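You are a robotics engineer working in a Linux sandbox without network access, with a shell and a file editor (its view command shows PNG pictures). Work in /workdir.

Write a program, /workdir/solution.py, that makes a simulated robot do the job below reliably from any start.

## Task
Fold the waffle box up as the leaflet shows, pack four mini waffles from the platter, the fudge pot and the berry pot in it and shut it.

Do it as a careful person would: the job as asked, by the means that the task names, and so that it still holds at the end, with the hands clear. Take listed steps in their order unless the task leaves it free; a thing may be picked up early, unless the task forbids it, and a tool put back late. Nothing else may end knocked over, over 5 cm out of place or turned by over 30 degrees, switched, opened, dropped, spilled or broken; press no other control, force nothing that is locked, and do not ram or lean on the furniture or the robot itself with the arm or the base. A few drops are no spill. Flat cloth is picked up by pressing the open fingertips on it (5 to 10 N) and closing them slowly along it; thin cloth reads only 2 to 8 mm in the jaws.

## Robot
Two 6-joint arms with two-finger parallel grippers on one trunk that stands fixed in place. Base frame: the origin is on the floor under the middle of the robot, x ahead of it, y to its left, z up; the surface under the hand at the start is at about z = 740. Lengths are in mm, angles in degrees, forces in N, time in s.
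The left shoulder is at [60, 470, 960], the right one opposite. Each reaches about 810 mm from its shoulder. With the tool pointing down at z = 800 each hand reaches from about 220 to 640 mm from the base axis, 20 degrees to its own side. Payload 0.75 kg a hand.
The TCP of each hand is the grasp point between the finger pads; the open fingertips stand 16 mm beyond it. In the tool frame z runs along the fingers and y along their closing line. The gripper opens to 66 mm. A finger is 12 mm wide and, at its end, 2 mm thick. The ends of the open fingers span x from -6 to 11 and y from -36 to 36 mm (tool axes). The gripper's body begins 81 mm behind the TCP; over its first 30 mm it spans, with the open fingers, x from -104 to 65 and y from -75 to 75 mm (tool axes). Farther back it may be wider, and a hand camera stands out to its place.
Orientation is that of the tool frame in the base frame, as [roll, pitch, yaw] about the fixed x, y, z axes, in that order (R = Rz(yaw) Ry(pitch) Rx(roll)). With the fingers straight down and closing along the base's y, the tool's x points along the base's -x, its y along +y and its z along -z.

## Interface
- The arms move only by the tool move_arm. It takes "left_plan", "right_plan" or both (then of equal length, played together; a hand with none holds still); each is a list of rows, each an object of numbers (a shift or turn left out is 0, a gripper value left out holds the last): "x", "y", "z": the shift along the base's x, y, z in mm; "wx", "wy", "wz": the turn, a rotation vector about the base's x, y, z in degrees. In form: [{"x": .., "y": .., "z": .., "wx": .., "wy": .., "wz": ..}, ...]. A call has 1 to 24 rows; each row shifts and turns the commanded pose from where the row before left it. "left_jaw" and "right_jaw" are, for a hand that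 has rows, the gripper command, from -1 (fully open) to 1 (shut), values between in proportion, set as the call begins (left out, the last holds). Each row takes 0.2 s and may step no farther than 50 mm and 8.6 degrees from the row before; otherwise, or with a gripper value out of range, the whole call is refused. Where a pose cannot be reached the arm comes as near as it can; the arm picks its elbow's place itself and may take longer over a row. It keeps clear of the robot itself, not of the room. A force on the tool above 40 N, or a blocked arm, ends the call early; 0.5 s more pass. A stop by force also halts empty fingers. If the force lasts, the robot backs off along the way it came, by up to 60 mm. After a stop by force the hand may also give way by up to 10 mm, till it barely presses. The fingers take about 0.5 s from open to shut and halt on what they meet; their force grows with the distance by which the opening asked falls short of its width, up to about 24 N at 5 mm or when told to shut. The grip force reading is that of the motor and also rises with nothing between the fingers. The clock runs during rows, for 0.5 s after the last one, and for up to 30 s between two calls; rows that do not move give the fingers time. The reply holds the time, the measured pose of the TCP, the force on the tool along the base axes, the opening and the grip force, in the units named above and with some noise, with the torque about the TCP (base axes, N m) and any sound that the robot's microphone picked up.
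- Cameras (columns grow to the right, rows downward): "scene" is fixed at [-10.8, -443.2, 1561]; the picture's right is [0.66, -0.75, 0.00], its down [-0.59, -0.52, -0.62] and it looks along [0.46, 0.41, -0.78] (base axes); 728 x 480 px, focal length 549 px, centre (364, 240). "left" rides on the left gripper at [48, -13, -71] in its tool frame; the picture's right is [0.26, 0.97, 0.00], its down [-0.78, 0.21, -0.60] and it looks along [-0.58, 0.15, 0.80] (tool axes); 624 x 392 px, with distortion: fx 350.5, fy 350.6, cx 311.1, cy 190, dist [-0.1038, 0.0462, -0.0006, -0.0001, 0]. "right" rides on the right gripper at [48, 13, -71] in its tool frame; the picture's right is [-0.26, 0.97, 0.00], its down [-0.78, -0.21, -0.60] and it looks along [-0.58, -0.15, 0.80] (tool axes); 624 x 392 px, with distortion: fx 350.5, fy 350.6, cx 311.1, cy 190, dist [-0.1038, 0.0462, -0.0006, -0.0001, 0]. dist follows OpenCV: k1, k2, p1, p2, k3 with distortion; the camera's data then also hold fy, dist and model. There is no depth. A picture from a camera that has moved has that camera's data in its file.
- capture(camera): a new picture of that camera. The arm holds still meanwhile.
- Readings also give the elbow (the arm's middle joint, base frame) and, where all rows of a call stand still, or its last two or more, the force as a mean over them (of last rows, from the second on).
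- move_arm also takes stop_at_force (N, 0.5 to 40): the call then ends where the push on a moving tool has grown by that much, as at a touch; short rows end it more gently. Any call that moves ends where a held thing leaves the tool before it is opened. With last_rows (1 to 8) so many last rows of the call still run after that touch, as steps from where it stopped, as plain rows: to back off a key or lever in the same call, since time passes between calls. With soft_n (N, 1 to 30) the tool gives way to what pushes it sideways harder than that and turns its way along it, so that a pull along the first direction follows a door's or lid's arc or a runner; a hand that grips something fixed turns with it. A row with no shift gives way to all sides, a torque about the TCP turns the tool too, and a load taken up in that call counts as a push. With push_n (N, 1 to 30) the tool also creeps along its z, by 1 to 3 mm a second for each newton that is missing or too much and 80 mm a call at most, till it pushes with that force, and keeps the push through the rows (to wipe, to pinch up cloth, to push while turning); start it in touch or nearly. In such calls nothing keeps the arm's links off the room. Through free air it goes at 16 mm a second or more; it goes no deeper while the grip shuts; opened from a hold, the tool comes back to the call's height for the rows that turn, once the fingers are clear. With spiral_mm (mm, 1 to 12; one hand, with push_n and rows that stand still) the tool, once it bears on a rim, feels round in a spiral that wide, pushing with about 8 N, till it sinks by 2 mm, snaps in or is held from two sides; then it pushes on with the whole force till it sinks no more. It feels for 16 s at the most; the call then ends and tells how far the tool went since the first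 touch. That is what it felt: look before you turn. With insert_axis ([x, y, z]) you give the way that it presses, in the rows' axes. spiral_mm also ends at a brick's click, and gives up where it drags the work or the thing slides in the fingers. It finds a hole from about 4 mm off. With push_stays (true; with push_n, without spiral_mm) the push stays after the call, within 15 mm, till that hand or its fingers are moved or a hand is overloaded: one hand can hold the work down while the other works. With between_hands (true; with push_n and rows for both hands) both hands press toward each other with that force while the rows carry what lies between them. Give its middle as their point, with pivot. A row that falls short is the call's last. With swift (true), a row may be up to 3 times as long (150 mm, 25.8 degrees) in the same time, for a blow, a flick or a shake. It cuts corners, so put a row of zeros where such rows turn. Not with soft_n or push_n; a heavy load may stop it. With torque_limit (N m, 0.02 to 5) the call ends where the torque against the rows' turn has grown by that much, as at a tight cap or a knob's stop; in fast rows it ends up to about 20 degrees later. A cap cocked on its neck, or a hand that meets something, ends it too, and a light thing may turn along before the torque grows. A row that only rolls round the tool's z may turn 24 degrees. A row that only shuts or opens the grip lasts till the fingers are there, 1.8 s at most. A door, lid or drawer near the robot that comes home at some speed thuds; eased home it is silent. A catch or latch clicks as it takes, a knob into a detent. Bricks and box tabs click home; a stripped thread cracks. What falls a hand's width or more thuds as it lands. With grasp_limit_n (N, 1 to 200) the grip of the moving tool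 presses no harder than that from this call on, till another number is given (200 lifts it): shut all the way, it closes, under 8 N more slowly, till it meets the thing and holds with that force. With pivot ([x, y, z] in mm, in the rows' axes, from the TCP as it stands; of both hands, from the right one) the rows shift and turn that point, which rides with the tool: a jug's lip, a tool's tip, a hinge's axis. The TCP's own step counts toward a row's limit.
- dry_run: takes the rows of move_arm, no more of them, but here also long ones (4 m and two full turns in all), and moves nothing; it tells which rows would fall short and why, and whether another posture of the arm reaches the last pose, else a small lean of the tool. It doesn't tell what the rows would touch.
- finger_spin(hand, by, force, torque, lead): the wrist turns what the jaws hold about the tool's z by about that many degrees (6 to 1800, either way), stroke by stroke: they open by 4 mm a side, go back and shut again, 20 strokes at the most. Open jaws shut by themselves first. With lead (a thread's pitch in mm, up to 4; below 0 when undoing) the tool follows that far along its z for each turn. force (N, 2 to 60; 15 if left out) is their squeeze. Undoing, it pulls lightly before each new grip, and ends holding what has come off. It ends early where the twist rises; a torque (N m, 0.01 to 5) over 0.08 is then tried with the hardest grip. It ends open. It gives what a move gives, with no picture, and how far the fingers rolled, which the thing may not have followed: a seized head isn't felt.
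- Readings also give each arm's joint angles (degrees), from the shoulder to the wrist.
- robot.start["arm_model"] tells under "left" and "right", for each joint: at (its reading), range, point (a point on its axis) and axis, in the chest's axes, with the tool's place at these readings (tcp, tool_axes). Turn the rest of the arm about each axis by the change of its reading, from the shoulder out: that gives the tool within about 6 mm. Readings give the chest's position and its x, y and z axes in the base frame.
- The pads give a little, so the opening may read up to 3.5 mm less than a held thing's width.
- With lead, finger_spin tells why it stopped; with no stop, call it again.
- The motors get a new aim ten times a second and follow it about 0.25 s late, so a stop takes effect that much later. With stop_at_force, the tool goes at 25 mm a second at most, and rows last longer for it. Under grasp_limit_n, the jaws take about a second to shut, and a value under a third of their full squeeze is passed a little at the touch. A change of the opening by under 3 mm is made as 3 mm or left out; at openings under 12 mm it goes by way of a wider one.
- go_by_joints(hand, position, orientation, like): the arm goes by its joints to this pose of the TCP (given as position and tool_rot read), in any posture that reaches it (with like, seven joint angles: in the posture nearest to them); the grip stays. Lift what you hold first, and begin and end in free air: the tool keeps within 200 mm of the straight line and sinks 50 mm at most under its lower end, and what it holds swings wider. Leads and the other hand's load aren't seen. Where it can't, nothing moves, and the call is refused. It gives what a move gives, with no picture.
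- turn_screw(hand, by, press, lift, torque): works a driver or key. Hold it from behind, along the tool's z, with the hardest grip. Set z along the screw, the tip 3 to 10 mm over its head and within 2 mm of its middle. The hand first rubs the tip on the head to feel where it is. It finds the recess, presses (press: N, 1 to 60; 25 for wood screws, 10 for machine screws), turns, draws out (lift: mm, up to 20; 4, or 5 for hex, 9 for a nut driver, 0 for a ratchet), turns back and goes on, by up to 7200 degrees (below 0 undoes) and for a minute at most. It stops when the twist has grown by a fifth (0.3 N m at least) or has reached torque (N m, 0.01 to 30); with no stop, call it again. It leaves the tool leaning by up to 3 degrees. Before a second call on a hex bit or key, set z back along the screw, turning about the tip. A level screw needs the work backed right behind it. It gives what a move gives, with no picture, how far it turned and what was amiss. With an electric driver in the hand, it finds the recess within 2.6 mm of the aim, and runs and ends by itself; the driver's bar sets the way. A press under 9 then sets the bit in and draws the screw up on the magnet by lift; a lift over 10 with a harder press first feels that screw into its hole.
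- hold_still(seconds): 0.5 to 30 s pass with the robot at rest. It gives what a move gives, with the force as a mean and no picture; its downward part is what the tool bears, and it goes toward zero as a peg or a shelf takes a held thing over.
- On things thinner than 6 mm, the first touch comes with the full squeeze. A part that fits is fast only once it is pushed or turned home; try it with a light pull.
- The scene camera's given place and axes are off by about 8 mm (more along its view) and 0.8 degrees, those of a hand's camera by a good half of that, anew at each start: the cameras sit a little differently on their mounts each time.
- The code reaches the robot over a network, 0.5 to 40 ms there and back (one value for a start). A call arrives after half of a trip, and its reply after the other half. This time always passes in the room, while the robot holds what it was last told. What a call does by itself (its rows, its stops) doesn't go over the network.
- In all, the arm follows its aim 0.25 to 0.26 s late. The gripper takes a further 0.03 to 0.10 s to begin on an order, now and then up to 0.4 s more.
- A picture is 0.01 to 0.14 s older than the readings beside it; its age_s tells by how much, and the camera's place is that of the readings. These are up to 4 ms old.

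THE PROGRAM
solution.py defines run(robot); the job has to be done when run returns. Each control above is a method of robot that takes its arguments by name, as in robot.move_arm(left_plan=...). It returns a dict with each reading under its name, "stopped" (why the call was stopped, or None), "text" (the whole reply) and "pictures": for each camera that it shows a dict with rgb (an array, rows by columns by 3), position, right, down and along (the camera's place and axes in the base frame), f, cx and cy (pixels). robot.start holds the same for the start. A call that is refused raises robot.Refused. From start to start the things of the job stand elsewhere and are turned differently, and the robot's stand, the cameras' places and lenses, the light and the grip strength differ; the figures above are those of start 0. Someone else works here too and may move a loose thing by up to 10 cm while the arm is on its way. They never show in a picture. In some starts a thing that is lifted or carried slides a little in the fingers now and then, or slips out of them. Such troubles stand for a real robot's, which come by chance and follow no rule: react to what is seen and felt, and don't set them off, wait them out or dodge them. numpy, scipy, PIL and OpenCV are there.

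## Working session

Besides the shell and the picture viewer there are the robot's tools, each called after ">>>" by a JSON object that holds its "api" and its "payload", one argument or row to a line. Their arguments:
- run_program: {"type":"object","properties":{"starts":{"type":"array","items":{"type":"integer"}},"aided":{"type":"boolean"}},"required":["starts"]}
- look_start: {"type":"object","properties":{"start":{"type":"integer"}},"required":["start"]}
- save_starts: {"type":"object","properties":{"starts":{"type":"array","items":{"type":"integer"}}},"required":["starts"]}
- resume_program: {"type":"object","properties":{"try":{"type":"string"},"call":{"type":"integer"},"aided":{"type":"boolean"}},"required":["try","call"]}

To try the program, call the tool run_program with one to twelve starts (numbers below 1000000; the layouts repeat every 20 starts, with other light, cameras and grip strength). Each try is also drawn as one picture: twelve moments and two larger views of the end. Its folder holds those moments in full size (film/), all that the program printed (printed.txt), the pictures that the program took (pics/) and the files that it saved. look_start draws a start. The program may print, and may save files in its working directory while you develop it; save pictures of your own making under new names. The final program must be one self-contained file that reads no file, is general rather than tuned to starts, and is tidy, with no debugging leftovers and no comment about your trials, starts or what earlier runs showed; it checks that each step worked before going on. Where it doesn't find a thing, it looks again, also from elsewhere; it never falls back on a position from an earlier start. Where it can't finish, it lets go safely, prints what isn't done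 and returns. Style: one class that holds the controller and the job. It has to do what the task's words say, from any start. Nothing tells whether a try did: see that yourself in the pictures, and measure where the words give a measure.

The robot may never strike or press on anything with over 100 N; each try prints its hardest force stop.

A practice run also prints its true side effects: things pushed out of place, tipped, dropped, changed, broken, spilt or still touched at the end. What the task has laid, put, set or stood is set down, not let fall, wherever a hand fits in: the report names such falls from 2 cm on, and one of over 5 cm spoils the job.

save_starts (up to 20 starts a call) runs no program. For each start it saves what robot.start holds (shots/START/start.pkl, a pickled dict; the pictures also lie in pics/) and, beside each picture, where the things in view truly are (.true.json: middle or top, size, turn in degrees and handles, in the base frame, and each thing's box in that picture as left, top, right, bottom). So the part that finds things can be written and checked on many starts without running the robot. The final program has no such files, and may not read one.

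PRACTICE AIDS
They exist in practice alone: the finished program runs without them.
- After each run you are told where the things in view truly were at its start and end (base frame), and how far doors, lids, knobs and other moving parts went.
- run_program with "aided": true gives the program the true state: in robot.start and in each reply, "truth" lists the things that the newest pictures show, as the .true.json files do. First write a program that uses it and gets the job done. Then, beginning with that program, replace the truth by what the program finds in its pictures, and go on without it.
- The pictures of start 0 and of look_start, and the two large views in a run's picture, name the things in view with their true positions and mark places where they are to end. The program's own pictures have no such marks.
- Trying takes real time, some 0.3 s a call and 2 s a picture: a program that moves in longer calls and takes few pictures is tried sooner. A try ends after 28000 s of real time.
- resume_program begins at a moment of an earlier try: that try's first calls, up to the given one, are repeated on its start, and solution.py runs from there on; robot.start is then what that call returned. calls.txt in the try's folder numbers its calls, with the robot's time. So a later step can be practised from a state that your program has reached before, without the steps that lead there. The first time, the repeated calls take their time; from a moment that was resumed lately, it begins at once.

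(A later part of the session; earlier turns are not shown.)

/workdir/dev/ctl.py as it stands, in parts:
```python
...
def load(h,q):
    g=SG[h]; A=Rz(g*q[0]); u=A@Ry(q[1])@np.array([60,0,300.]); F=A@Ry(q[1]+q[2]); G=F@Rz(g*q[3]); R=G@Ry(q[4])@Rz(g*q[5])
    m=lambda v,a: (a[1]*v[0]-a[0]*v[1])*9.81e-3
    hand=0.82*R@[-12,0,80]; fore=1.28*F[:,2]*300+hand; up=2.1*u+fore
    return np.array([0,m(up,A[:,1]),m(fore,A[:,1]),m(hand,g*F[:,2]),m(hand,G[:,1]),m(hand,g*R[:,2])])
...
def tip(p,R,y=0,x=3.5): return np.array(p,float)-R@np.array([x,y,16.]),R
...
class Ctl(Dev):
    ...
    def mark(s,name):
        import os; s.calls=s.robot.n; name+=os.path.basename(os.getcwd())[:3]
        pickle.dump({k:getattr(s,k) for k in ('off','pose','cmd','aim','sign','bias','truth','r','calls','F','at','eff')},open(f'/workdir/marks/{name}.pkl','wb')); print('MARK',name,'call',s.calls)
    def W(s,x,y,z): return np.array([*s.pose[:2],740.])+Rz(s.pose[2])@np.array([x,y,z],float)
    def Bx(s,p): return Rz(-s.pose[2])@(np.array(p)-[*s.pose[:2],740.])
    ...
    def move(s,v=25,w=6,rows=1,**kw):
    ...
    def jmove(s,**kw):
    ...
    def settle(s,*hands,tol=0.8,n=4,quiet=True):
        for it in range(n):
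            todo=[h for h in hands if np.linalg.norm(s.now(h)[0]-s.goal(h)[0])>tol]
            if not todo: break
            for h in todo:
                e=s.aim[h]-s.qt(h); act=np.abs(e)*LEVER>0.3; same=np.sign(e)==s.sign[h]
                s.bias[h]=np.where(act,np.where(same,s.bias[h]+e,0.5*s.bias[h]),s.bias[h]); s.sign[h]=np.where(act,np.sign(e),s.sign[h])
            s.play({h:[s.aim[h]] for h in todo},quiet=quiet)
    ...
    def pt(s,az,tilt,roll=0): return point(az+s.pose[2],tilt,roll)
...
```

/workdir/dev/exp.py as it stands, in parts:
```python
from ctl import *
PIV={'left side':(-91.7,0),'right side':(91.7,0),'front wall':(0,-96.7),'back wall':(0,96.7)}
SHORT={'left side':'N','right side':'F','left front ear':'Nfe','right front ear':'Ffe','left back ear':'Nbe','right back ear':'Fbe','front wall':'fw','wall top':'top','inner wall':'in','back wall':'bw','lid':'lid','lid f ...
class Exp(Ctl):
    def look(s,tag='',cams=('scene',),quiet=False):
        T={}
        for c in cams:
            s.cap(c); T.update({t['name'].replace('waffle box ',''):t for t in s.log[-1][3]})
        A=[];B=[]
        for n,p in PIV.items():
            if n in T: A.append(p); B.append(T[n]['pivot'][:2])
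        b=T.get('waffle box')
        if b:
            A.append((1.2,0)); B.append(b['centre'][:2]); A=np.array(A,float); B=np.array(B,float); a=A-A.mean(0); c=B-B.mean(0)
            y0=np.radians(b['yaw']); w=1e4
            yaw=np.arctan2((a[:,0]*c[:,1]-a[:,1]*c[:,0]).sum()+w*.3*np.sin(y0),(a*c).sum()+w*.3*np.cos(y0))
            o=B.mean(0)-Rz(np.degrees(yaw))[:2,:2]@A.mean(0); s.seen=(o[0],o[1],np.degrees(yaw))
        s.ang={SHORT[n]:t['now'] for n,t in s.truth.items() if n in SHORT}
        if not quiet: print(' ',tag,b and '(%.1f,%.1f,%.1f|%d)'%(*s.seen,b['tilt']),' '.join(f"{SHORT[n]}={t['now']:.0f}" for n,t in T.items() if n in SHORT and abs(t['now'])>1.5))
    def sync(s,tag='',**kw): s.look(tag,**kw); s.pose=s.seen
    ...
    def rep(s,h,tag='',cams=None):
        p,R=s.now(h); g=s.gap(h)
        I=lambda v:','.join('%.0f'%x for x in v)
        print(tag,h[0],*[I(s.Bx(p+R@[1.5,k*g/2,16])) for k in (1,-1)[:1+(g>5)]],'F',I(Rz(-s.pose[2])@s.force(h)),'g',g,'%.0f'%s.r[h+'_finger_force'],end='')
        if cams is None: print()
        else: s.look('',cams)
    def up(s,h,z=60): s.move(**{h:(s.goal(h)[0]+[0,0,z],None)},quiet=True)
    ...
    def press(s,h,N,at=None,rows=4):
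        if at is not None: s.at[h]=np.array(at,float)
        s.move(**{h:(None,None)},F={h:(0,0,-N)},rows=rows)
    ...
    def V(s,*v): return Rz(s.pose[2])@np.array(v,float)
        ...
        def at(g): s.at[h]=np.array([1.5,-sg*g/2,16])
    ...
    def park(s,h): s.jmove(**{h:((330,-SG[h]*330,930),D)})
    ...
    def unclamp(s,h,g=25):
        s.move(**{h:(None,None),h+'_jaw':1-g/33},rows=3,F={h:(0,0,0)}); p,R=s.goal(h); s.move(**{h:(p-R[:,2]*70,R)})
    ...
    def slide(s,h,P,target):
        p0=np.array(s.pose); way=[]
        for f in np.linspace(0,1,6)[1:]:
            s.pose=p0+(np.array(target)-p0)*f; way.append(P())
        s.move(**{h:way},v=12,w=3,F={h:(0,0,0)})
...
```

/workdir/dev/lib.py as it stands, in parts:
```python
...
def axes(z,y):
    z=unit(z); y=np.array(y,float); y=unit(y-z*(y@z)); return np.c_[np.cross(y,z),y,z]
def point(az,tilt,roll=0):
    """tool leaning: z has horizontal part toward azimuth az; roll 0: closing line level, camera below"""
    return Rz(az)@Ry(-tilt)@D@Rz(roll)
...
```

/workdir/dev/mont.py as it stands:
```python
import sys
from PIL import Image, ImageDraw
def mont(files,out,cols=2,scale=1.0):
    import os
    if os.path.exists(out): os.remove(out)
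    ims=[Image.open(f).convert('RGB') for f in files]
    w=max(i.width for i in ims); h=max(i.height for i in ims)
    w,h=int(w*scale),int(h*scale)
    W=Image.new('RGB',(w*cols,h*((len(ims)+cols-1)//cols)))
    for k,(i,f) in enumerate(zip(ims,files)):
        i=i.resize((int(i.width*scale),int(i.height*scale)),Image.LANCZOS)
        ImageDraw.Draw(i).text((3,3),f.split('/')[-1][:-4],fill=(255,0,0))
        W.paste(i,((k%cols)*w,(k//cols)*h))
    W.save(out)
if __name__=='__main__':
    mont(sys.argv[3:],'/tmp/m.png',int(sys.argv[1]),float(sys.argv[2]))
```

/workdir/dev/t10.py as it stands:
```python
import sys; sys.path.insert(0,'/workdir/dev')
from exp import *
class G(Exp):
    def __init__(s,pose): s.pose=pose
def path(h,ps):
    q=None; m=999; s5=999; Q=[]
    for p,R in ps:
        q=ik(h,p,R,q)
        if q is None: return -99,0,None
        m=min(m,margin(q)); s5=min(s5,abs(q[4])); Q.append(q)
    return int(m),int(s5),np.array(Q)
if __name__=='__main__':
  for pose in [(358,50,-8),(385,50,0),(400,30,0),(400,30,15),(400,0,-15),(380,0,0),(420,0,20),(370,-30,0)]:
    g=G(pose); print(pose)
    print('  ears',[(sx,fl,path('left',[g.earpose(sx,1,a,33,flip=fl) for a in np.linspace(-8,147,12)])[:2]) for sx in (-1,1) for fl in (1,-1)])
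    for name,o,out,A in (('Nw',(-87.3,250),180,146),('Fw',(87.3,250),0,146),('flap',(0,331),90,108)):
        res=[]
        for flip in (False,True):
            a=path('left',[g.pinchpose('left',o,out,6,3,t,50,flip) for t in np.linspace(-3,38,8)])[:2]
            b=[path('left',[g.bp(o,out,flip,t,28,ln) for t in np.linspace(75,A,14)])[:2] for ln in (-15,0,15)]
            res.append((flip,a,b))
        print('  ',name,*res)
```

```bash
cd /workdir; cat >> dev/exp.py <<'EOF'
    def yz(s,y,z,phi,X=0,flip=1,lean=0,at=(1.5,0,16)):
        """tool point 'at' on (X,y,z); tool comes from direction phi (0=+Y, 90=above); closing line in the YZ plane"""
        a=np.radians(phi); d=np.array([0,np.cos(a),np.sin(a)]); n=np.array([0,-np.sin(a),np.cos(a)])
        R=Rz(s.pose[2])@rv(n*lean)@axes(-d,n*flip)
        return s.W(X,y,z)-R@np.array(at,float),R
    @staticmethod
    def chain(b,l,f,r):
        e=lambda a:np.array([np.cos(np.radians(a)),np.sin(np.radians(a))])
        return np.array([96.7,1.5])+51.1*e(b)+183.2*e(b+l)+r*e(b+l+f)
EOF
cat > dev/t11.py <<'EOF'
from t10 import *
for pose in [(409,31,2),(409,31,-15),(380,60,-15),(420,0,-10)]:
  g=G(pose); print(pose)
  for flip in (1,-1):
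    for lean in (-40,-20,0,20,40):
        a=path('left',[g.yz(*g.chain(b,0,0,22),b,flip=flip,lean=lean) for b in np.linspace(18,92,12)])
        b=path('left',[g.yz(*g.chain(45,0,f,22),45+f,flip=flip,lean=lean) for f in np.linspace(0,105,12)])
        print('  flip',flip,'lean',lean,a[:2],b[:2], None if b[2] is None else b[2][-1].round())
    print('   fork L',[path('left',[g.yz(y,35,p,flip=flip,lean=ln,at=(1.5,-flip*33,16)) for y,p in ((230,28),(160,28),(98,28),(98,45),(98,58))])[:2] for ln in (-20,0,20)])
    print('   fork R',[path('right',[g.yz(y,z,p,flip=flip,lean=ln) for y,z,p in ((-90,140,140),(-80,90,140),(-85,60,135),(-85,60,110))])[:2] for ln in (-20,0,20)])
EOF
cd dev; python3 t11.py
```

```text
(409, 31, 2)
  flip 1 lean -40 (-99, 0) (-58, 104) [ 35.  61.  38. -16. 147. 233.]
  flip 1 lean -20 (-53, 84) (-53, 82) [ 41.  51.  55. -28. 130. 228.]
  flip 1 lean 0 (-53, 61) (-55, 59) [ 48.  41.  73. -38. 114. 230.]
  flip 1 lean 20 (-62, 35) (-62, 33) [ 54.  32.  91. -48.  99. 236.]
  flip 1 lean 40 (10, 7) (9, 4) [ 59.  25. 108. 118. -86.  66.]
   fork L [(-9, 61), (-6, 34), (15, 5)]
   fork R [(-29, 65), (-34, 38), (1, 18)]
  flip -1 lean -40 (-99, 0) (-20, 104) [ 34.  62.  38. -16. 147.  52.]
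  flip -1 lean -20 (4, 84) (-4, 82) [ 41.  51.  55. -28. 130.  48.]
  flip -1 lean 0 (30, 61) (12, 59) [ 48.  41.  72. -38. 114.  50.]
  flip -1 lean 20 (36, 35) (27, 33) [ 54.  32.  90. -49.  99.  56.]
  flip -1 lean 40 (6, 7) (4, 4) [  59.   25.  108.  118.  -86. -114.]
   fork L [(24, 62), (33, 34), (35, 5)]
   fork R [(17, 65), (30, 38), (1, 18)]
(409, 31, -15)
  flip 1 lean -40 (-99, 0) (-99, 0) None
  flip 1 lean -20 (-99, 0) (-30, 101) [ 42.  60.  38. -46. 127. 205.]
  flip 1 lean 0 (-34, 77) (-40, 74) [ 47.  43.  69. -49. 104. 216.]
  flip 1 lean 20 (-41, 50) (-50, 46) [ 50.  32.  91. -60.  84. 226.]
  flip 1 lean 40 (-61, 20) (-67, 15) [ 52.  24. 111. -78.  69. 241.]
   fork L [(-4, 79), (3, 49), (23, 21)]
   fork R [(-40, 46), (-58, 21), (-33, 9)]
  flip -1 lean -40 (-99, 0) (-99, 0) None
  flip -1 lean -20 (-99, 0) (-1, 102) [ 42.  61.  36. -46. 128.  24.]
  flip -1 lean 0 (16, 78) (22, 74) [ 47.  44.  68. -50. 104.  35.]
  flip -1 lean 20 (24, 51) (37, 46) [ 50.  32.  91. -60.  85.  46.]
  flip -1 lean 40 (29, 21) (46, 16) [ 52.  24. 110. -78.  69.  61.]
   fork L [(12, 80), (24, 50), (31, 21)]
   fork R [(27, 47), (35, 21), (-33, 9)]
(380, 60, -15)
  flip 1 lean -40 (-99, 0) (-32, 122) [ 36.  63.  34. -38. 141. 208.]
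  flip 1 lean -20 (-33, 100) (-39, 97) [ 42.  48.  61. -41. 119. 214.]
  flip 1 lean 0 (-34, 76) (-45, 71) [ 47.  36.  83. -48.  99. 221.]
  flip 1 lean 20 (-42, 50) (-55, 44) [ 51.  26. 103. -60.  82. 231.]
  flip 1 lean 40 (-64, 21) (-71, 14) [ 53.  18. 121. -79.  69. 246.]
   fork L [(0, 74), (9, 46), (34, 20)]
   fork R [(-44, 43), (-65, 17), (-35, 11)]
  flip -1 lean -40 (-99, 0) (-15, 122) [ 36.  64.  33. -39. 142.  27.]
  flip -1 lean -20 (5, 101) (6, 97) [ 42.  48.  60. -41. 119.  34.]
  flip -1 lean 0 (19, 76) (26, 71) [ 47.  36.  82. -48.  99.  40.]
  flip -1 lean 20 (26, 50) (43, 44) [ 51.  26. 102. -60.  82.  50.]
  flip -1 lean 40 (31, 21) (46, 15) [ 53.  18. 120. -79.  69.  66.]
   fork L [(18, 74), (28, 46), (34, 20)]
   fork R [(27, 43), (35, 18), (-35, 11)]
(420, 0, -10)
  flip 1 lean -40 (-99, 0) (-99, 0) None
  flip 1 lean -20 (-99, 0) (-99, 0) None
  flip 1 lean 0 (-40, 72) (-40, 70) [ 48.  49.  57. -47. 112. 216.]
  flip 1 lean 20 (-48, 45) (-50, 42) [ 53.  37.  82. -56.  92. 226.]
  flip 1 lean 40 (-67, 15) (-69, 12) [ 55.  28. 103. -72.  76. 239.]
   fork L [(-10, 76), (-5, 46), (8, 17)]
   fork R [(-33, 54), (-45, 29), (12, 12)]
  flip -1 lean -40 (-99, 0) (-99, 0) None
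  flip -1 lean -20 (-99, 0) (-99, 0) None
  flip -1 lean 0 (18, 72) (13, 70) [ 48.  50.  56. -47. 112.  35.]
  flip -1 lean 20 (28, 45) (32, 42) [ 52.  37.  81. -56.  92.  45.]
  flip -1 lean 40 (32, 15) (41, 12) [ 55.  28. 102. -72.  76.  59.]
   fork L [(12, 76), (24, 47), (31, 17)]
   fork R [(27, 54), (36, 29), (13, 12)]
```

```bash
cd /workdir; cat > solution.py <<'EOF'
import sys; sys.path.insert(0,'/workdir/dev')
from exp import *
def run(robot):
    d=Exp(robot,'/workdir/marks/n072.pkl'); cams=['left','scene']
    d.up('left',60)
    d.jmove(left=d.yz(470,130,25,flip=-1,lean=15),left_jaw=-1); d.sync('start',cams=cams)
    h='right'; d.at[h]=np.array([1.5,0,16])
    def C(z,g=0):
        p=np.array([0,-98.2,0])+Rx(g)@[0,4.9,z]; R=Rz(d.pose[2])@Rx(g-10)@point(90,0,90) if 0 else Rz(d.pose[2])@Rx(g)@point(90,0,90)
        return tip(d.W(*p),R,x=1.5)
    d.jmove(right=C(100),right_jaw=1-36/33); d.move(right=C(25)); d.settle(h); d.move(right=C(25),right_jaw=1,rows=5)
    for g in (5,10,15):
        d.move(right=C(25,g),w=2.5); d.rep(h,f'tilt {g}',cams)
        print({k:(v.get('centre'),v.get('pivot'),v.get('now')) for k,v in d.truth.items() if k in('lid flap','lid','back wall','waffle box')})
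    d.mark('o')
EOF
```

```text
(no output)
```

>>> {"api": "resume_program", "payload": {
  "try": "072_start3",
  "call": 549,
  "aided": true
}}

```text
start 3: the program ran to its end; ended at 957 s after 20 calls; force stops 1, the hardest at 43 N; side effects: wx box front is still touched; wx box inner is still touched; picture: runs/073_start3/film.png
truly, at the start (base frame, mm): waffle box middle [473.0, 55.0, 741.0], turned -14.0 degrees; mini waffle middle [399.0, -221.0, 758.0], turned -96.0 degrees; waffle box inside top [473.0, 56.0, 743.0], turned -14.0 degrees; mini waffle middle [387.0, -305.0, 758.0], turned -101.0 degrees; mini waffle middle [472.0, -317.0, 758.0], turned -95.0 degrees; mini waffle middle [484.0, -234.0, 758.0], turned -100.0 degrees; fudge pot middle [569.0, -246.0, 764.0], turned -89.0 degrees; berry pot middle [557.0, -329.0, 764.0], turned -109.0 degrees; waffle box left side middle [359.0, 84.0, 741.0], turned to 0.0 degrees (shut 90.0, open 0.0); waffle box left front ear middle [329.0, -35.0, 741.0], turned to -0.0 degrees (shut 90.0, open 0.0); platter middle [477.0, -275.0, 744.0], turned -98.0 degrees; waffle box front wall middle [442.0, -64.0, 741.0], turned to -0.0 degrees (shut 90.0, open 0.0); waffle box wall top middle [435.0, -92.0, 741.0], turned to -0.0 degrees (shut 90.0, open 0.0); waffle box inner wall middle [428.0, -119.0, 741.0], turned to 0.0 degrees (shut 90.0, open 0.0); waffle box left back ear middle [389.0, 202.0, 741.0], turned to 0.0 degrees (shut 90.0, open 0.0); waffle box back wall middle [503.0, 173.0, 741.0], turned to -0.0 degrees (shut 90.0, open 0.0)
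truly, at the end (base frame, mm): waffle box middle [410.0, 28.0, 766.0], turned 3.0 degrees; waffle box inside top [410.0, 29.0, 768.0], turned 3.0 degrees; mini waffle middle [387.0, -305.0, 758.0], turned -101.0 degrees; mini waffle middle [472.0, -317.0, 758.0], turned -95.0 degrees; mini waffle middle [484.0, -234.0, 758.0], turned -100.0 degrees; fudge pot middle [569.0, -246.0, 764.0], turned -89.0 degrees; berry pot middle [557.0, -329.0, 764.0], turned -109.0 degrees; waffle box wall top middle [416.0, -76.0, 792.0], turned to 87.8 degrees (shut 90.0, open 0.0); waffle box inner wall middle [415.0, -66.0, 769.0], turned to 92.7 degrees (shut 90.0, open 0.0); waffle box front wall middle [415.0, -72.0, 767.0], turned to 89.5 degrees (shut 90.0, open 0.0); waffle box right side middle [502.0, 26.0, 790.0], turned to 89.8 degrees (shut 90.0, open 0.0); waffle box left side middle [319.0, 17.0, 791.0], turned to 90.1 degrees (shut 90.0, open 0.0); waffle box lid flap middle [393.0, 371.0, 838.0], turned to 0.4 degrees (shut 90.0, open 0.0); waffle box right back ear middle [469.0, 116.0, 814.0], turned to 87.1 degrees (shut 90.0, open 0.0); waffle box left back ear middle [344.0, 109.0, 815.0], turned to 87.7 degrees (shut 90.0, open 0.0); platter middle [477.0, -275.0, 744.0], turned -98.0 degrees
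truly, parts that move: waffle box left side turns from 90 (shut) to 0 (open) degrees: 0 at the start, 0 to 90.3 on the way, 90.1 at the end; waffle box left front ear turns from 90 (shut) to 0 (open) degrees: -0 at the start, -0 to -0 on the way, -0 at the end; waffle box front wall turns from 90 (shut) to 0 (open) degrees: -0 at the start, -0 to 89.6 on the way, 89.5 at the end; waffle box wall top turns from 90 (shut) to 0 (open) degrees: -0 at the start, -0 to 88.6 on the way, 87.8 at the end; waffle box inner wall turns from 90 (shut) to 0 (open) degrees: 0 at the start, 0 to 92.7 on the way, 92.7 at the end; waffle box left back ear turns from 90 (shut) to 0 (open) degrees: 0 at the start, 0 to 88.2 on the way, 87.7 at the end; waffle box back wall turns from 90 (shut) to 0 (open) degrees: -0 at the start, -2.5 to 0.6 on the way, -2.5 at the end; waffle box lid flap turns from 90 (shut) to 0 (open) degrees: 0 at the start, 0 to 0.4 on the way, 0.4 at the end
  start (409.0,31.2,3.4|0) Fw=85 Nw=84 top=88 fw=89 in=92
tilt 5 r 0,-90,27 0,-99,26 F 5,5,-2 g 8.4 26   (410.0,29.8,2.9|4) top=88 in=93 fw=90 F=90 N=90 Fbe=87 Nbe=88 bw=-2
{'waffle box': ([410.0, 30.0, 749.0], None, None), 'back wall': ([404.0, 152.0, 758.0], [405.0, 126.0, 757.0], -2.5), 'lid': ([399.0, 270.0, 741.0], [403.0, 179.0, 741.0], -0.0), 'lid flap': ([393.0, 381.0, 761.0], [394.0, 360.0, 761.0], 0.4)}
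tilt 10 r 0,-92,28 0,-100,26 F 6,4,-2 g 8.4 27   (410.3,29.6,2.8|9) top=88 in=93 F=90 N=90 Fbe=87 Nbe=88 fw=90
{'waffle box': ([411.0, 29.0, 758.0], None, None), 'back wall': ([404.0, 152.0, 758.0], [405.0, 126.0, 757.0], -2.5), 'lid': ([399.0, 270.0, 741.0], [403.0, 179.0, 741.0], -0.0), 'lid flap': ([393.0, 378.0, 800.0], [394.0, 357.0, 798.0], 0.4)}
tilt 15 r -0,-94,28 -0,-102,25 F 5,5,-2 g 8.4 26   (410.0,28.4,2.9|14) top=88 in=93 fw=90 F=90 N=90 Fbe=87 Nbe=88
{'waffle box': ([410.0, 28.0, 766.0], None, None), 'back wall': ([404.0, 152.0, 758.0], [405.0, 126.0, 757.0], -2.5), 'lid': ([399.0, 270.0, 741.0], [403.0, 179.0, 741.0], -0.0), 'lid flap': ([393.0, 371.0, 838.0], [395.0, 350.0, 834.0], 0.4)}
MARK o073 call 569
```

```bash
cd /workdir; cat > solution.py <<'EOF'
import sys; sys.path.insert(0,'/workdir/dev')
from exp import *
def run(robot):
    d=Exp(robot,'/workdir/marks/o073.pkl'); cams=['right','scene']
    def C(z,g=0):
        p=np.array([0,-98.2,0])+Rx(g)@[0,4.9,z]; R=Rz(d.pose[2])@Rx(g)@point(90,0,90)
        return tip(d.W(*p),R,x=1.5)
    def A(g,b,r=22,f=0,phi=None):
        H=(np.array([0,-98.2,0])+Rx(g)@[0,194.9,1.5])[1:]; p=d.chain(b,0,f,r)-[96.7,1.5]+H
        return d.yz(*p,b+f if phi is None else phi,flip=-1,lean=15)
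    d.at['left']=np.array([1.5,0,16])
    d.move(left=[A(14,11.5,90,phi=20),A(14,11.5,22,phi=20)]); d.settle('left'); d.move(left=A(14,11.5,22,phi=20),left_jaw=1,rows=5); d.rep('left','clamp',cams)
    d.move(left=[A(g*14/15,b) for g,b in ((10,20),(5,28),(0,36))],right=[C(25,g) for g in (10,5,0)],w=3); d.press('right',10); d.rep('left','down',cams)
    e=lambda b:d.V(0,np.cos(np.radians(b)),np.sin(np.radians(b)))
    for b0,b1 in ((36,65),(65,90)):
        d.move(left=[A(0,b) for b in np.linspace(b0,b1,5)[1:]],w=4,F={'left':e(b1)*1.5}); d.rep('left',f'up {b1}',cams)
    d.mark('p'); d.robot.hold_still(seconds=30)
    d.move(left=[A(0,b) for b in np.linspace(90,52,5)[1:]],w=4,F={'left':e(52)*1.5}); d.rep('left','back',cams); d.mark('q')
    for f0,f1 in ((0,50),(50,105)):
        d.move(left=[A(0,52,f=f) for f in np.linspace(f0,f1,6)[1:]],w=5); d.rep('left',f'flap {f1}',cams)
    d.robot.hold_still(seconds=15)
    d.move(left=[A(0,52,f=f) for f in np.linspace(105,62,6)[1:]],w=6,F={'left':(0,0,0)}); d.move(left=A(0,52,f=62),left_jaw=1-25/33,rows=3); d.move(left=A(0,52,100,62)); d.rep('left','rest',cams)
    d.mark('r')
EOF
```

```text
(no output)
```

>>> {"api": "resume_program", "payload": {
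  "try": "073_start3",
  "call": 569,
  "aided": true
}}

```text
start 3: the program ran to its end; ended at 1032 s after 32 calls; force stops 0; side effects: wx box front is still touched; wx box inner is still touched; picture: runs/074_start3/film.png
truly, at the start (base frame, mm): waffle box middle [473.0, 55.0, 741.0], turned -14.0 degrees; mini waffle middle [399.0, -221.0, 758.0], turned -96.0 degrees; waffle box inside top [473.0, 56.0, 743.0], turned -14.0 degrees; mini waffle middle [387.0, -305.0, 758.0], turned -101.0 degrees; mini waffle middle [472.0, -317.0, 758.0], turned -95.0 degrees; mini waffle middle [484.0, -234.0, 758.0], turned -100.0 degrees; fudge pot middle [569.0, -246.0, 764.0], turned -89.0 degrees; berry pot middle [557.0, -329.0, 764.0], turned -109.0 degrees; waffle box left side middle [359.0, 84.0, 741.0], turned to 0.0 degrees (shut 90.0, open 0.0); waffle box left front ear middle [329.0, -35.0, 741.0], turned to -0.0 degrees (shut 90.0, open 0.0); platter middle [477.0, -275.0, 744.0], turned -98.0 degrees; waffle box front wall middle [442.0, -64.0, 741.0], turned to -0.0 degrees (shut 90.0, open 0.0); waffle box wall top middle [435.0, -92.0, 741.0], turned to -0.0 degrees (shut 90.0, open 0.0); waffle box inner wall middle [428.0, -119.0, 741.0], turned to 0.0 degrees (shut 90.0, open 0.0); waffle box left back ear middle [389.0, 202.0, 741.0], turned to 0.0 degrees (shut 90.0, open 0.0); waffle box back wall middle [503.0, 173.0, 741.0], turned to -0.0 degrees (shut 90.0, open 0.0)
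truly, at the end (base frame, mm): waffle box middle [412.0, 30.0, 741.0], turned 2.0 degrees; mini waffle middle [399.0, -221.0, 758.0], turned -96.0 degrees; waffle box inside top [412.0, 32.0, 743.0], turned 2.0 degrees; mini waffle middle [387.0, -305.0, 758.0], turned -101.0 degrees; mini waffle middle [472.0, -317.0, 758.0], turned -95.0 degrees; mini waffle middle [484.0, -234.0, 758.0], turned -100.0 degrees; fudge pot middle [569.0, -246.0, 764.0], turned -89.0 degrees; berry pot middle [557.0, -329.0, 764.0], turned -109.0 degrees; waffle box wall top middle [416.0, -63.0, 793.0], turned to 88.0 degrees (shut 90.0, open 0.0); waffle box inner wall middle [416.0, -60.0, 768.0], turned to 92.6 degrees (shut 90.0, open 0.0); waffle box front wall middle [416.0, -67.0, 767.0], turned to 89.9 degrees (shut 90.0, open 0.0); waffle box right side middle [504.0, 34.0, 767.0], turned to 89.7 degrees (shut 90.0, open 0.0); waffle box left side middle [321.0, 26.0, 767.0], turned to 90.0 degrees (shut 90.0, open 0.0); waffle box lid flap middle [400.0, 325.0, 884.0], turned to 60.6 degrees (shut 90.0, open 0.0); waffle box right back ear middle [471.0, 127.0, 767.0], turned to 87.6 degrees (shut 90.0, open 0.0); waffle box left back ear middle [345.0, 121.0, 767.0], turned to 88.2 degrees (shut 90.0, open 0.0)
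truly, parts that move: waffle box left side turns from 90 (shut) to 0 (open) degrees: 0 at the start, 0 to 90.1 on the way, 90 at the end; waffle box left front ear turns from 90 (shut) to 0 (open) degrees: -0 at the start, -0 to -0 on the way, -0 at the end; waffle box front wall turns from 90 (shut) to 0 (open) degrees: -0 at the start, -0 to 90.4 on the way, 89.9 at the end; waffle box wall top turns from 90 (shut) to 0 (open) degrees: -0 at the start, -0 to 88.1 on the way, 88 at the end; waffle box inner wall turns from 90 (shut) to 0 (open) degrees: 0 at the start, 0 to 92.9 on the way, 92.6 at the end; waffle box left back ear turns from 90 (shut) to 0 (open) degrees: 0 at the start, 0 to 88.2 on the way, 88.2 at the end; waffle box back wall turns from 90 (shut) to 0 (open) degrees: -0 at the start, -0 to 32 on the way, 32 at the end; waffle box right lid wing turns from 90 (shut) to 0 (open) degrees: 85.4 at the start, 85.3 to 85.4 on the way, 85.3 at the end
clamp l -1,342,98 F 2,-0,0 g 2.0 26   (410.0,28.1,2.9|14) top=88 in=93 fw=90 flap=8 F=90 N=90 Nw=84 Fw=85
down l 1,305,149 F 1,1,-3 g 2.0 26   (412.1,28.9,2.7|1) top=88 in=93 fw=90 flap=-2 lid=13 F=90 N=90 Nw=84
up 65 l 2,206,233 F -4,3,0 g 2.0 27   (412.4,29.1,2.5|1) top=88 in=93 fw=90 flap=-3 lid=13 F=90 N=90 Nw=84
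up 90 l 1,99,257 F -4,4,0 g 2.0 26   (412.7,29.4,2.3|0) top=88 in=93 fw=90 flap=-3 lid=13 F=90 N=90 Nw=84
MARK p074 call 585
back l 4,256,203 F -0,-0,0 g 2.0 26   (413.0,29.6,2.2|1) top=88 in=93 fw=90 lid=2 F=90 N=90 Nw=84
MARK q074 call 589
flap 50 l 3,238,208 F -2,1,-1 g 2.0 26   (412.5,29.6,2.3|0) top=88 in=93 fw=90 flap=47 lid=4 F=90 N=90 Nw=84
flap 105 l 2,221,196 F -3,3,1 g 2.0 26   (411.9,29.7,2.7|0) top=88 in=93 fw=90 flap=103 lid=4 Nw=84 Fw=85 F=90
rest l 2,215,282 2,192,272 F -2,3,-1 g 24.9 0   (412.0,29.8,2.4|0) top=88 in=93 fw=90 F=90 N=90 flap=61 Fbe=88 bw=32 Nbe=88
MARK r074 call 601
```

```bash
cd /workdir
python3 dev/mont.py 2 1 runs/074_start3/film/0[259]*.png runs/074_start3/film/11*.png
```

```text
(no output)
```

View /tmp/m.png

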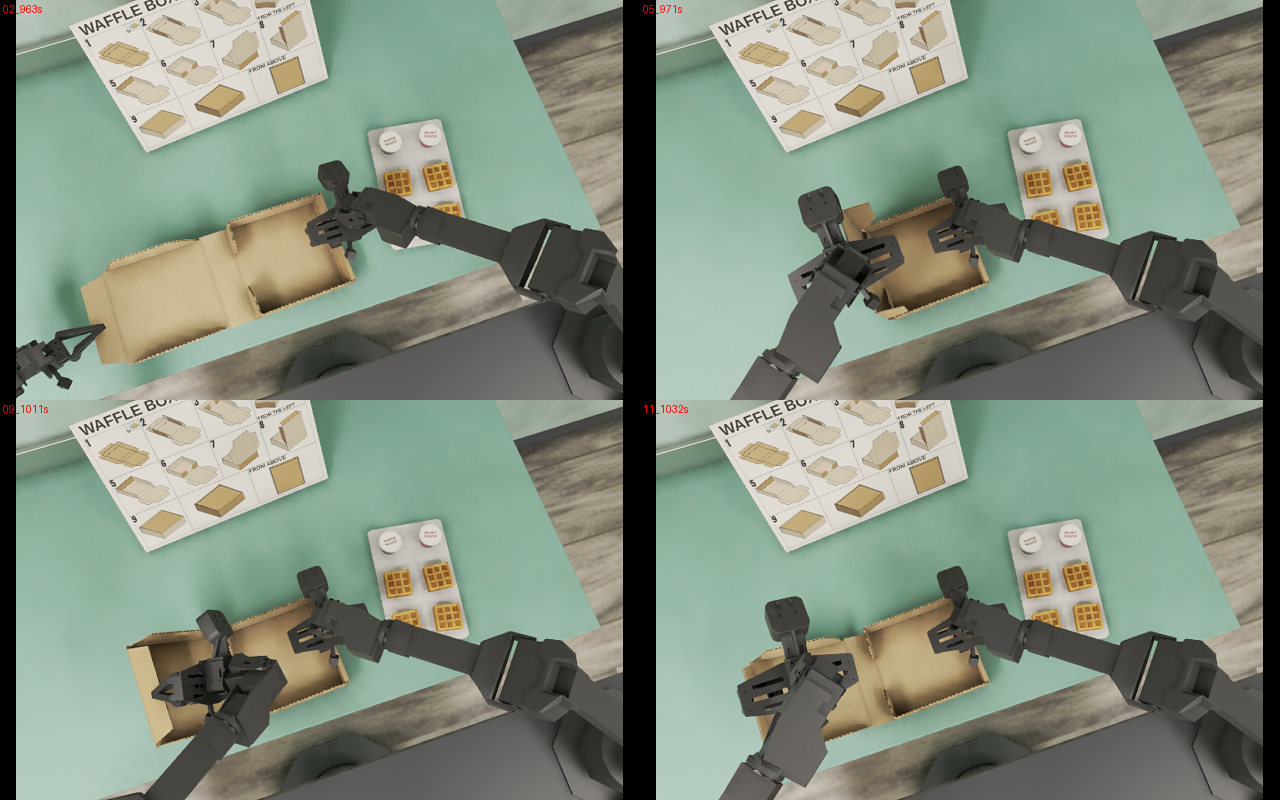

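```bash
cd /workdir; cat > solution.py <<'EOF'
import sys; sys.path.insert(0,'/workdir/dev')
from exp import *
def run(robot):
    d=Exp(robot,'/workdir/marks/r074.pkl'); cams=['left','right','scene']
    d.unclamp('right',30); d.up('left',40); d.sync('',cams=cams)
    e=lambda a:np.array([np.cos(np.radians(a)),np.sin(np.radians(a))])
    Rr=lambda p,phi,g=40,k=-1:d.yz(*p,phi,flip=-1,at=(1.5,k*g/2,16))
    Lf=lambda p,phi,k,g=66:d.yz(*p,phi,flip=-1,at=(1.5,k*g/2,16))
    d.jmove(right=Rr((-130,110),130),right_jaw=1-40/33); d.move(right=Rr((-112,22),135)); d.move(right=Rr((-99,22),135),v=5); d.settle('right')
    H=np.array([96.7,1.5]); B=lambda b,s:H+s*e(b)+1.5*e(b-90)
    d.jmove(left=Lf((380,230),50,-1),left_jaw=-1); d.move(left=[Lf((350,105),15,-1),Lf(B(30,200),15,-1)])
    d.move(left=[Lf(B(b,s),p,-1) for b,s,p in ((40,185,18),(55,150,22),(75,115,28),(90,105,28))],v=15); d.rep('left','upright',cams)
    d.move(left=Lf((98.2,35),28,1),v=8); d.rep('left','corner',cams); d.mark('s')
    for p in (36,44,50):
        d.move(left=Lf((98.2,35),p,1),w=3); d.rep('left',f'phi {p}',cams)
    d.settle('left'); d.rep('left',f'settled',cams); d.mark('t')
EOF
```

```text
(no output)
```

>>> {"api": "resume_program", "payload": {
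  "try": "074_start3",
  "call": 601,
  "aided": true
}}

```text
start 3: the program ran to its end; ended at 1060 s after 42 calls; force stops 0; side effects: wx box front is still touched; wx box back is still touched; wx box lid is still touched; picture: runs/075_start3/film.png
truly, at the start (base frame, mm): waffle box middle [473.0, 55.0, 741.0], turned -14.0 degrees; mini waffle middle [399.0, -221.0, 758.0], turned -96.0 degrees; waffle box inside top [473.0, 56.0, 743.0], turned -14.0 degrees; mini waffle middle [387.0, -305.0, 758.0], turned -101.0 degrees; mini waffle middle [472.0, -317.0, 758.0], turned -95.0 degrees; mini waffle middle [484.0, -234.0, 758.0], turned -100.0 degrees; fudge pot middle [569.0, -246.0, 764.0], turned -89.0 degrees; berry pot middle [557.0, -329.0, 764.0], turned -109.0 degrees; waffle box left side middle [359.0, 84.0, 741.0], turned to 0.0 degrees (shut 90.0, open 0.0); waffle box left front ear middle [329.0, -35.0, 741.0], turned to -0.0 degrees (shut 90.0, open 0.0); platter middle [477.0, -275.0, 744.0], turned -98.0 degrees; waffle box front wall middle [442.0, -64.0, 741.0], turned to -0.0 degrees (shut 90.0, open 0.0); waffle box wall top middle [435.0, -92.0, 741.0], turned to -0.0 degrees (shut 90.0, open 0.0); waffle box inner wall middle [428.0, -119.0, 741.0], turned to 0.0 degrees (shut 90.0, open 0.0); waffle box left back ear middle [389.0, 202.0, 741.0], turned to 0.0 degrees (shut 90.0, open 0.0); waffle box back wall middle [503.0, 173.0, 741.0], turned to -0.0 degrees (shut 90.0, open 0.0)
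truly, at the end (base frame, mm): waffle box middle [426.0, -9.0, 753.0], turned 12.0 degrees; mini waffle middle [399.0, -221.0, 758.0], turned -96.0 degrees; mini waffle middle [387.0, -305.0, 758.0], turned -101.0 degrees; mini waffle middle [472.0, -317.0, 758.0], turned -95.0 degrees; fudge pot middle [569.0, -246.0, 764.0], turned -89.0 degrees; berry pot middle [557.0, -329.0, 764.0], turned -109.0 degrees; waffle box wall top middle [447.0, -104.0, 793.0], turned to 87.0 degrees (shut 90.0, open 0.0); waffle box inner wall middle [446.0, -98.0, 768.0], turned to 92.2 degrees (shut 90.0, open 0.0); waffle box front wall middle [447.0, -105.0, 767.0], turned to 90.5 degrees (shut 90.0, open 0.0); waffle box back wall middle [407.0, 82.0, 789.0], turned to 91.3 degrees (shut 90.0, open 0.0); waffle box right back ear middle [474.0, 82.0, 788.0], turned to 112.3 degrees (shut 90.0, open 0.0); waffle box lid middle [412.0, 59.0, 904.0], turned to 4.4 degrees (shut 90.0, open 0.0); waffle box right side middle [517.0, 8.0, 778.0], turned to 89.4 degrees (shut 90.0, open 0.0); waffle box left side middle [337.0, -31.0, 778.0], turned to 89.7 degrees (shut 90.0, open 0.0); waffle box right lid wing middle [503.0, 58.0, 903.0], turned to 85.3 degrees (shut 90.0, open 0.0); waffle box left lid wing middle [329.0, 21.0, 903.0], turned to 84.2 degrees (shut 90.0, open 0.0)
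truly, parts that move: waffle box left side turns from 90 (shut) to 0 (open) degrees: 0 at the start, 0 to 90.1 on the way, 89.7 at the end; waffle box left front ear turns from 90 (shut) to 0 (open) degrees: -0 at the start, -0 to -0 on the way, -0 at the end; waffle box front wall turns from 90 (shut) to 0 (open) degrees: -0 at the start, -0 to 90.5 on the way, 90.5 at the end; waffle box wall top turns from 90 (shut) to 0 (open) degrees: -0 at the start, -0 to 88 on the way, 87 at the end; waffle box inner wall turns from 90 (shut) to 0 (open) degrees: 0 at the start, 0 to 92.9 on the way, 92.2 at the end; waffle box left back ear turns from 90 (shut) to 0 (open) degrees: 0 at the start, 0 to 90.1 on the way, 90.1 at the end; waffle box back wall turns from 90 (shut) to 0 (open) degrees: -0 at the start, -0 to 91.3 on the way, 91.3 at the end; waffle box right side turns from 90 (shut) to 0 (open) degrees: 89.8 at the start, 89.4 to 89.8 on the way, 89.4 at the end
   (411.9,29.9,2.4|0) top=87 in=92 fw=89 N=90 F=90 flap=61 Nbe=88 Fbe=88
upright l 3,131,44 3,101,102 F -2,2,2 g 65.8 0   (413.0,27.1,2.2|6) top=87 in=92 fw=90 bw=80 Fbe=89 Nbe=89 lid=4 F=90
corner l 11,108,33 12,78,92 F -4,7,5 g 65.8 0   (417.8,22.6,2.3|12) top=87 in=92 fw=90 bw=90 Fbe=90 Nbe=90 lid=2 F=90 N=90
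MARK s075 call 624
phi 36 l 16,114,34 18,76,87 F 0,10,-0 g 65.5 0   (422.4,18.8,1.5|11) top=87 in=92 fw=90 bw=90 Fbe=90 lid=2 F=90 N=90
phi 44 l 22,120,33 25,75,80 F 0,11,1 g 65.0 0   (427.2,15.4,0.3|9) top=87 in=92 fw=90 bw=91 Fbe=92 lid=2 F=90 N=90
phi 50 l 26,124,31 29,75,73 F 0,13,1 g 64.7 0   (430.2,13.2,-0.3|6) top=87 in=92 fw=90 bw=91 Fbe=96 lid=2 F=90 N=90
settled l 2,101,33 3,52,75 F -2,11,1 g 64.7 0   (426.2,-8.7,12.3|7) top=87 in=92 fw=90 bw=91 Fbe=112 lid=4 F=89 N=90 Fw=85 Nw=84
MARK t075 call 643
```

```bash
cd /workdir
cat > dev/t12.py <<'EOF'
from t10 import *
for pose in [(360,-40,0),(360,-40,10),(360,-20,10),(350,-20,20),(380,-40,0)]:
  g=G(pose); print(pose)
  for lean in (0,10,20):
    print('  ',lean,[path('right',[tip(g.W(x,y,z),g.pt(0,lean,0),x=1.5) for z in (12,80)])[:2] for x in (-55,55) for y in (-30,36)])
EOF
cd dev; python3 t12.py; python3 -c "
import json
for t in json.load(open('/workdir/shots/3/pics/000_scene.true.json')): print(t)" | cut -c1-420 | head -30
```

```text
(360, -40, 0)
   0 [(30, 51), (21, 60), (19, 62), (6, 76)]
   10 [(33, 44), (24, 54), (23, 51), (12, 63)]
   20 [(34, 40), (25, 49), (26, 43), (16, 54)]
(360, -40, 10)
   0 [(31, 50), (23, 58), (17, 64), (5, 77)]
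   10 [(34, 41), (26, 49), (22, 51), (13, 61)]
   20 [(36, 34), (28, 42), (26, 40), (17, 50)]
(360, -20, 10)
   0 [(29, 53), (20, 62), (13, 68), (-99, 0)]
   10 [(32, 43), (23, 52), (19, 54), (8, 66)]
   20 [(33, 36), (25, 45), (23, 43), (13, 54)]
(350, -20, 20)
   0 [(30, 52), (23, 59), (12, 69), (-99, 0)]
   10 [(34, 40), (27, 47), (19, 53), (10, 63)]
   20 [(36, 30), (29, 39), (24, 40), (16, 49)]
(380, -40, 0)
   0 [(29, 52), (19, 62), (16, 65), (0, 82)]
   10 [(31, 45), (22, 55), (21, 53), (9, 66)]
   20 [(33, 40), (24, 50), (24, 44), (14, 56)]
time_s
things
```

```bash
cd /workdir; python3 -c "
import json
for t in json.load(open('/workdir/shots/3/pics/000_scene.true.json'))['things']: print(t)" | cut -c1-330 | head -12
cat >> dev/exp.py <<'EOF'
    def tray(s,z,g=0):
        p=np.array([0,-98.2,0])+Rx(g)@[0,4.9,z]
        return tip(s.W(*p),Rz(s.pose[2])@Rx(g)@point(90,0,90),x=1.5)
EOF
cat > solution.py <<'EOF'
import sys; sys.path.insert(0,'/workdir/dev')
from exp import *
def run(robot):
    d=Exp(robot,'/workdir/marks/r074.pkl'); cams=['left','right','scene']; h='right'
    d.up('left',40); d.park('left'); d.slide(h,lambda:d.tray(25.5),(365,-30,5)); d.unclamp('right',30); d.sync('',cams=cams)
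    goods=[((399,-221),-96,(-55.5,36),52),((484,-234),-100,(55.5,36),52),((569,-246),-89,(0,36),46),((387,-305),-101,(-55.5,-30),52),((472,-317),-95,(55.5,-30),52),((557,-329),-90,(0,-30),46)]
    for p,yaw,(x,y),w in goods:
        R=point(yaw+90,15,0); zg=11 if w==52 else 17
        P=lambda z:tip([*p,748+zg+z],R,x=3.5); Q=lambda z:tip(d.W(x,y,3+zg+z),d.pt(0,15,0),x=3.5)
        d.jmove(right=P(75),right_jaw=-1); d.move(right=P(30)); d.settle(h); d.move(right=P(0),v=12); d.settle(h)
        d.move(right=P(0),right_jaw=1,grasp_limit_n=4,rows=7); d.rep(h,'grip')
        d.move(right=P(60)); d.jmove(right=Q(65)); d.cap('right'); d.move(right=Q(30)); d.settle(h); d.move(right=Q(3),v=10); d.settle(h); d.move(right=Q(0),v=2); d.rep(h,'down')
        d.move(right=Q(0),right_jaw=1-(w+8)/33,rows=3); d.move(right=Q(70)); d.cap('right')
        print([(t['name'][:5],d.Bx(t['centre']).round(),t['yaw']) for t in d.log[-1][3] if 'box' not in t['name'] and 'centre' in t and abs(d.Bx(t['centre'])[1])<95])
    d.jmove(right=tip(d.W(-40,-130,150),d.pt(90,20,0))); d.sync('',cams=cams); d.mark('u')
EOF
```

```text
{'name': 'waffle box', 'centre': [473.0, 55.0, 741.0], 'size': [183.0, 193.0, 3.0], 'yaw': -14.0, 'tilt': 0, 'foot_top_z': [740.0, 743.0], 'box': [241, 225, 360, 341]}
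{'name': 'mini waffle', 'centre': [399.0, -221.0, 758.0], 'size': [52.0, 52.0, 20.0], 'yaw': -96.0, 'tilt': 0, 'foot_top_z': [748.0, 768.0], 'box': [450, 251, 488, 288]}
{'name': 'waffle box inside', 'top': [473.0, 56.0, 743.0], 'size': [156.0, 156.0], 'yaw': -14.0}
{'name': 'mini waffle', 'centre': [387.0, -305.0, 758.0], 'size': [52.0, 52.0, 20.0], 'yaw': -101.0, 'tilt': 0, 'foot_top_z': [748.0, 768.0], 'box': [499, 243, 537, 278]}
{'name': 'mini waffle', 'centre': [472.0, -317.0, 758.0], 'size': [52.0, 52.0, 20.0], 'yaw': -95.0, 'tilt': 0, 'foot_top_z': [748.0, 768.0], 'box': [487, 194, 526, 231]}
{'name': 'mini waffle', 'centre': [484.0, -234.0, 758.0], 'size': [52.0, 52.0, 20.0], 'yaw': -100.0, 'tilt': 0, 'foot_top_z': [748.0, 768.0], 'box': [440, 203, 476, 238]}
{'name': 'fudge pot', 'centre': [569.0, -246.0, 764.0], 'size': [46.0, 46.0, 32.0], 'yaw': -89.0, 'tilt': 0, 'foot_top_z': [748.0, 780.0], 'box': [436, 157, 463, 186]}
{'name': 'berry pot', 'centre': [557.0, -329.0, 764.0], 'size': [46.0, 46.0, 32.0], 'yaw': -109.0, 'tilt': 0, 'foot_top_z': [748.0, 780.0], 'box': [483, 149, 511, 178]}
{'name': 'waffle box left side', 'centre': [359.0, 84.0, 741.0], 'moves': 'turns', 'axis': [0.25, 0.97, 0.0], 'pivot': [384.0, 77.0, 741.0], 'now': 0.0, 'shut_open': [90.0, 0.0], 'box': [245, 332, 361, 365]}
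{'name': 'waffle box left front ear', 'centre': [329.0, -35.0, 741.0], 'handles': [[333.0, -60.0, 741.0]], 'moves': 'turns', 'axis': [-0.97, 0.25, 0.0], 'pivot': [336.0, -6.0, 741.0], 'now': -0.0, 'shut_open': [90.0, 0.0], 'box': [358, 331, 396, 361]}
{'name': 'platter', 'centre': [477.0, -275.0, 744.0], 'size': [160.0, 260.0, 8.0], 'yaw': -98.0, 'tilt': 0, 'foot_top_z': [740.0, 748.0], 'box': [422, 143, 543, 300]}
{'name': 'waffle box front wall', 'centre': [442.0, -64.0, 741.0], 'moves': 'turns', 'axis': [-0.97, 0.25, 0.0], 'pivot': [449.0, -39.0, 741.0], 'now': -0.0, 'shut_open': [90.0, 0.0], 'box': [353, 222, 392, 332]}
```

>>> {"api": "resume_program", "payload": {
  "try": "074_start3",
  "call": 601,
  "aided": true
}}

```text
start 3: the program ran to its end; ended at 1208 s after 173 calls; force stops 0; side effects: none; picture: runs/076_start3/film.png
truly, at the start (base frame, mm): waffle box middle [473.0, 55.0, 741.0], turned -14.0 degrees; mini waffle middle [399.0, -221.0, 758.0], turned -96.0 degrees; waffle box inside top [473.0, 56.0, 743.0], turned -14.0 degrees; mini waffle middle [387.0, -305.0, 758.0], turned -101.0 degrees; mini waffle middle [472.0, -317.0, 758.0], turned -95.0 degrees; mini waffle middle [484.0, -234.0, 758.0], turned -100.0 degrees; fudge pot middle [569.0, -246.0, 764.0], turned -89.0 degrees; berry pot middle [557.0, -329.0, 764.0], turned -109.0 degrees; waffle box left side middle [359.0, 84.0, 741.0], turned to 0.0 degrees (shut 90.0, open 0.0); waffle box left front ear middle [329.0, -35.0, 741.0], turned to -0.0 degrees (shut 90.0, open 0.0); platter middle [477.0, -275.0, 744.0], turned -98.0 degrees; waffle box front wall middle [442.0, -64.0, 741.0], turned to -0.0 degrees (shut 90.0, open 0.0); waffle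 box wall top middle [435.0, -92.0, 741.0], turned to -0.0 degrees (shut 90.0, open 0.0); waffle box inner wall middle [428.0, -119.0, 741.0], turned to 0.0 degrees (shut 90.0, open 0.0); waffle box left back ear middle [389.0, 202.0, 741.0], turned to 0.0 degrees (shut 90.0, open 0.0); waffle box back wall middle [503.0, 173.0, 741.0], turned to -0.0 degrees (shut 90.0, open 0.0)
truly, at the end (base frame, mm): waffle box middle [367.0, -30.0, 741.0], turned 4.0 degrees; mini waffle middle [309.0, 1.0, 753.0], turned -86.0 degrees; waffle box inside top [367.0, -28.0, 743.0], turned 4.0 degrees; mini waffle middle [417.0, 9.0, 753.0], turned -86.0 degrees; mini waffle middle [314.0, -66.0, 753.0], turned -86.0 degrees; mini waffle middle [424.0, -58.0, 753.0], turned -86.0 degrees; fudge pot middle [364.0, 3.0, 759.0], turned -86.0 degrees; berry pot middle [562.0, -266.0, 764.0], turned -110.0 degrees; waffle box lid flap middle [346.0, 265.0, 884.0], turned to 60.6 degrees (shut 90.0, open 0.0); waffle box wall top middle [374.0, -123.0, 793.0], turned to 87.1 degrees (shut 90.0, open 0.0); waffle box front wall middle [374.0, -127.0, 767.0], turned to 89.4 degrees (shut 90.0, open 0.0); waffle box inner wall middle [374.0, -120.0, 768.0], turned to 92.1 degrees (shut 90.0, open 0.0); waffle box lid middle [351.0, 188.0, 816.0], turned to -1.0 degrees (shut 90.0, open 0.0); waffle box left lid wing middle [263.0, 174.0, 835.0], turned to 84.2 degrees (shut 90.0, open 0.0); waffle box left side middle [276.0, -37.0, 767.0], turned to 90.0 degrees (shut 90.0, open 0.0); waffle box right lid wing middle [440.0, 187.0, 835.0], turned to 85.3 degrees (shut 90.0, open 0.0)
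truly, parts that move: waffle box left side turns from 90 (shut) to 0 (open) degrees: 0 at the start, 0 to 90 on the way, 90 at the end; waffle box left front ear turns from 90 (shut) to 0 (open) degrees: -0 at the start, -0 to 89.6 on the way, 89.6 at the end; waffle box front wall turns from 90 (shut) to 0 (open) degrees: -0 at the start, -0 to 89.9 on the way, 89.4 at the end; waffle box wall top turns from 90 (shut) to 0 (open) degrees: -0 at the start, -0 to 88 on the way, 87.1 at the end; waffle box inner wall turns from 90 (shut) to 0 (open) degrees: 0 at the start, 0 to 92.6 on the way, 92.1 at the end; waffle box left back ear turns from 90 (shut) to 0 (open) degrees: 0 at the start, 0 to 88.2 on the way, 88.2 at the end; waffle box back wall turns from 90 (shut) to 0 (open) degrees: -0 at the start, -0 to 32 on the way, 31.9 at the end; waffle box right side turns from 90 (shut) to 0 (open) degrees: 89.7 at the start, 89.7 to 89.7 on the way, 89.7 at the end
   (366.9,-29.9,4.3|0) top=87 flap=61 in=92 fw=89 F=90 N=90 Nw=84
grip r 25,-172,20 17,-218,21 F 3,2,0 g 46.4 2
down r -52,61,17 -52,15,16 F -3,-4,3 g 46.4 3
[('mini ', array([-55.,  35.,  13.]), -86.0)]
grip r 112,-190,23 101,-234,23 F 0,2,-1 g 45.8 2
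down r 58,60,16 59,14,16 F -5,-6,4 g 46.1 3
[('mini ', array([53., 35., 13.]), -86.0)]
grip r 189,-208,27 186,-252,27 F 2,1,0 g 43.8 5
down r 2,57,21 2,14,21 F -2,-0,5 g 43.5 5
[('mini ', array([53., 35., 13.]), -86.0), ('fudge', array([-0., 33., 19.]), -86.0)]
grip r 7,-257,19 -4,-299,19 F -2,-1,3 g 44.4 4
down r -53,-8,17 -53,-52,17 F -1,1,5 g 44.4 4
[('mini ', array([-55.,  35.,  13.]), -86.0), ('mini ', array([53., 35., 13.]), -86.0), ('mini ', array([-55., -32.,  13.]), -86.0), ('fudge', array([-0., 33., 19.]), -86.0)]
grip r 89,-271,21 82,-315,21 F 3,1,-0 g 44.1 4
down r 57,-8,16 57,-52,16 F -2,-3,6 g 44.1 4
[('mini ', array([53., 35., 13.]), -86.0), ('mini ', array([-55., -32.,  13.]), -86.0), ('mini ', array([ 55., -32.,  13.]), -86.0), ('fudge', array([-0., 33., 19.]), -86.0)]
grip r 171,-313,29 F 4,1,-2 g 0.0 0
down r 1,-30,21 F 1,-0,2 g 0.0 0
[('mini ', array([53., 35., 13.]), -86.0), ('mini ', array([-55., -32.,  13.]), -86.0), ('mini ', array([ 55., -32.,  13.]), -86.0), ('fudge', array([-0., 33., 19.]), -86.0)]
   (366.9,-29.9,4.3|0) flap=61 top=87 fw=89 in=92 Nw=84 N=90 Fw=85 F=90
MARK u076 call 774
```

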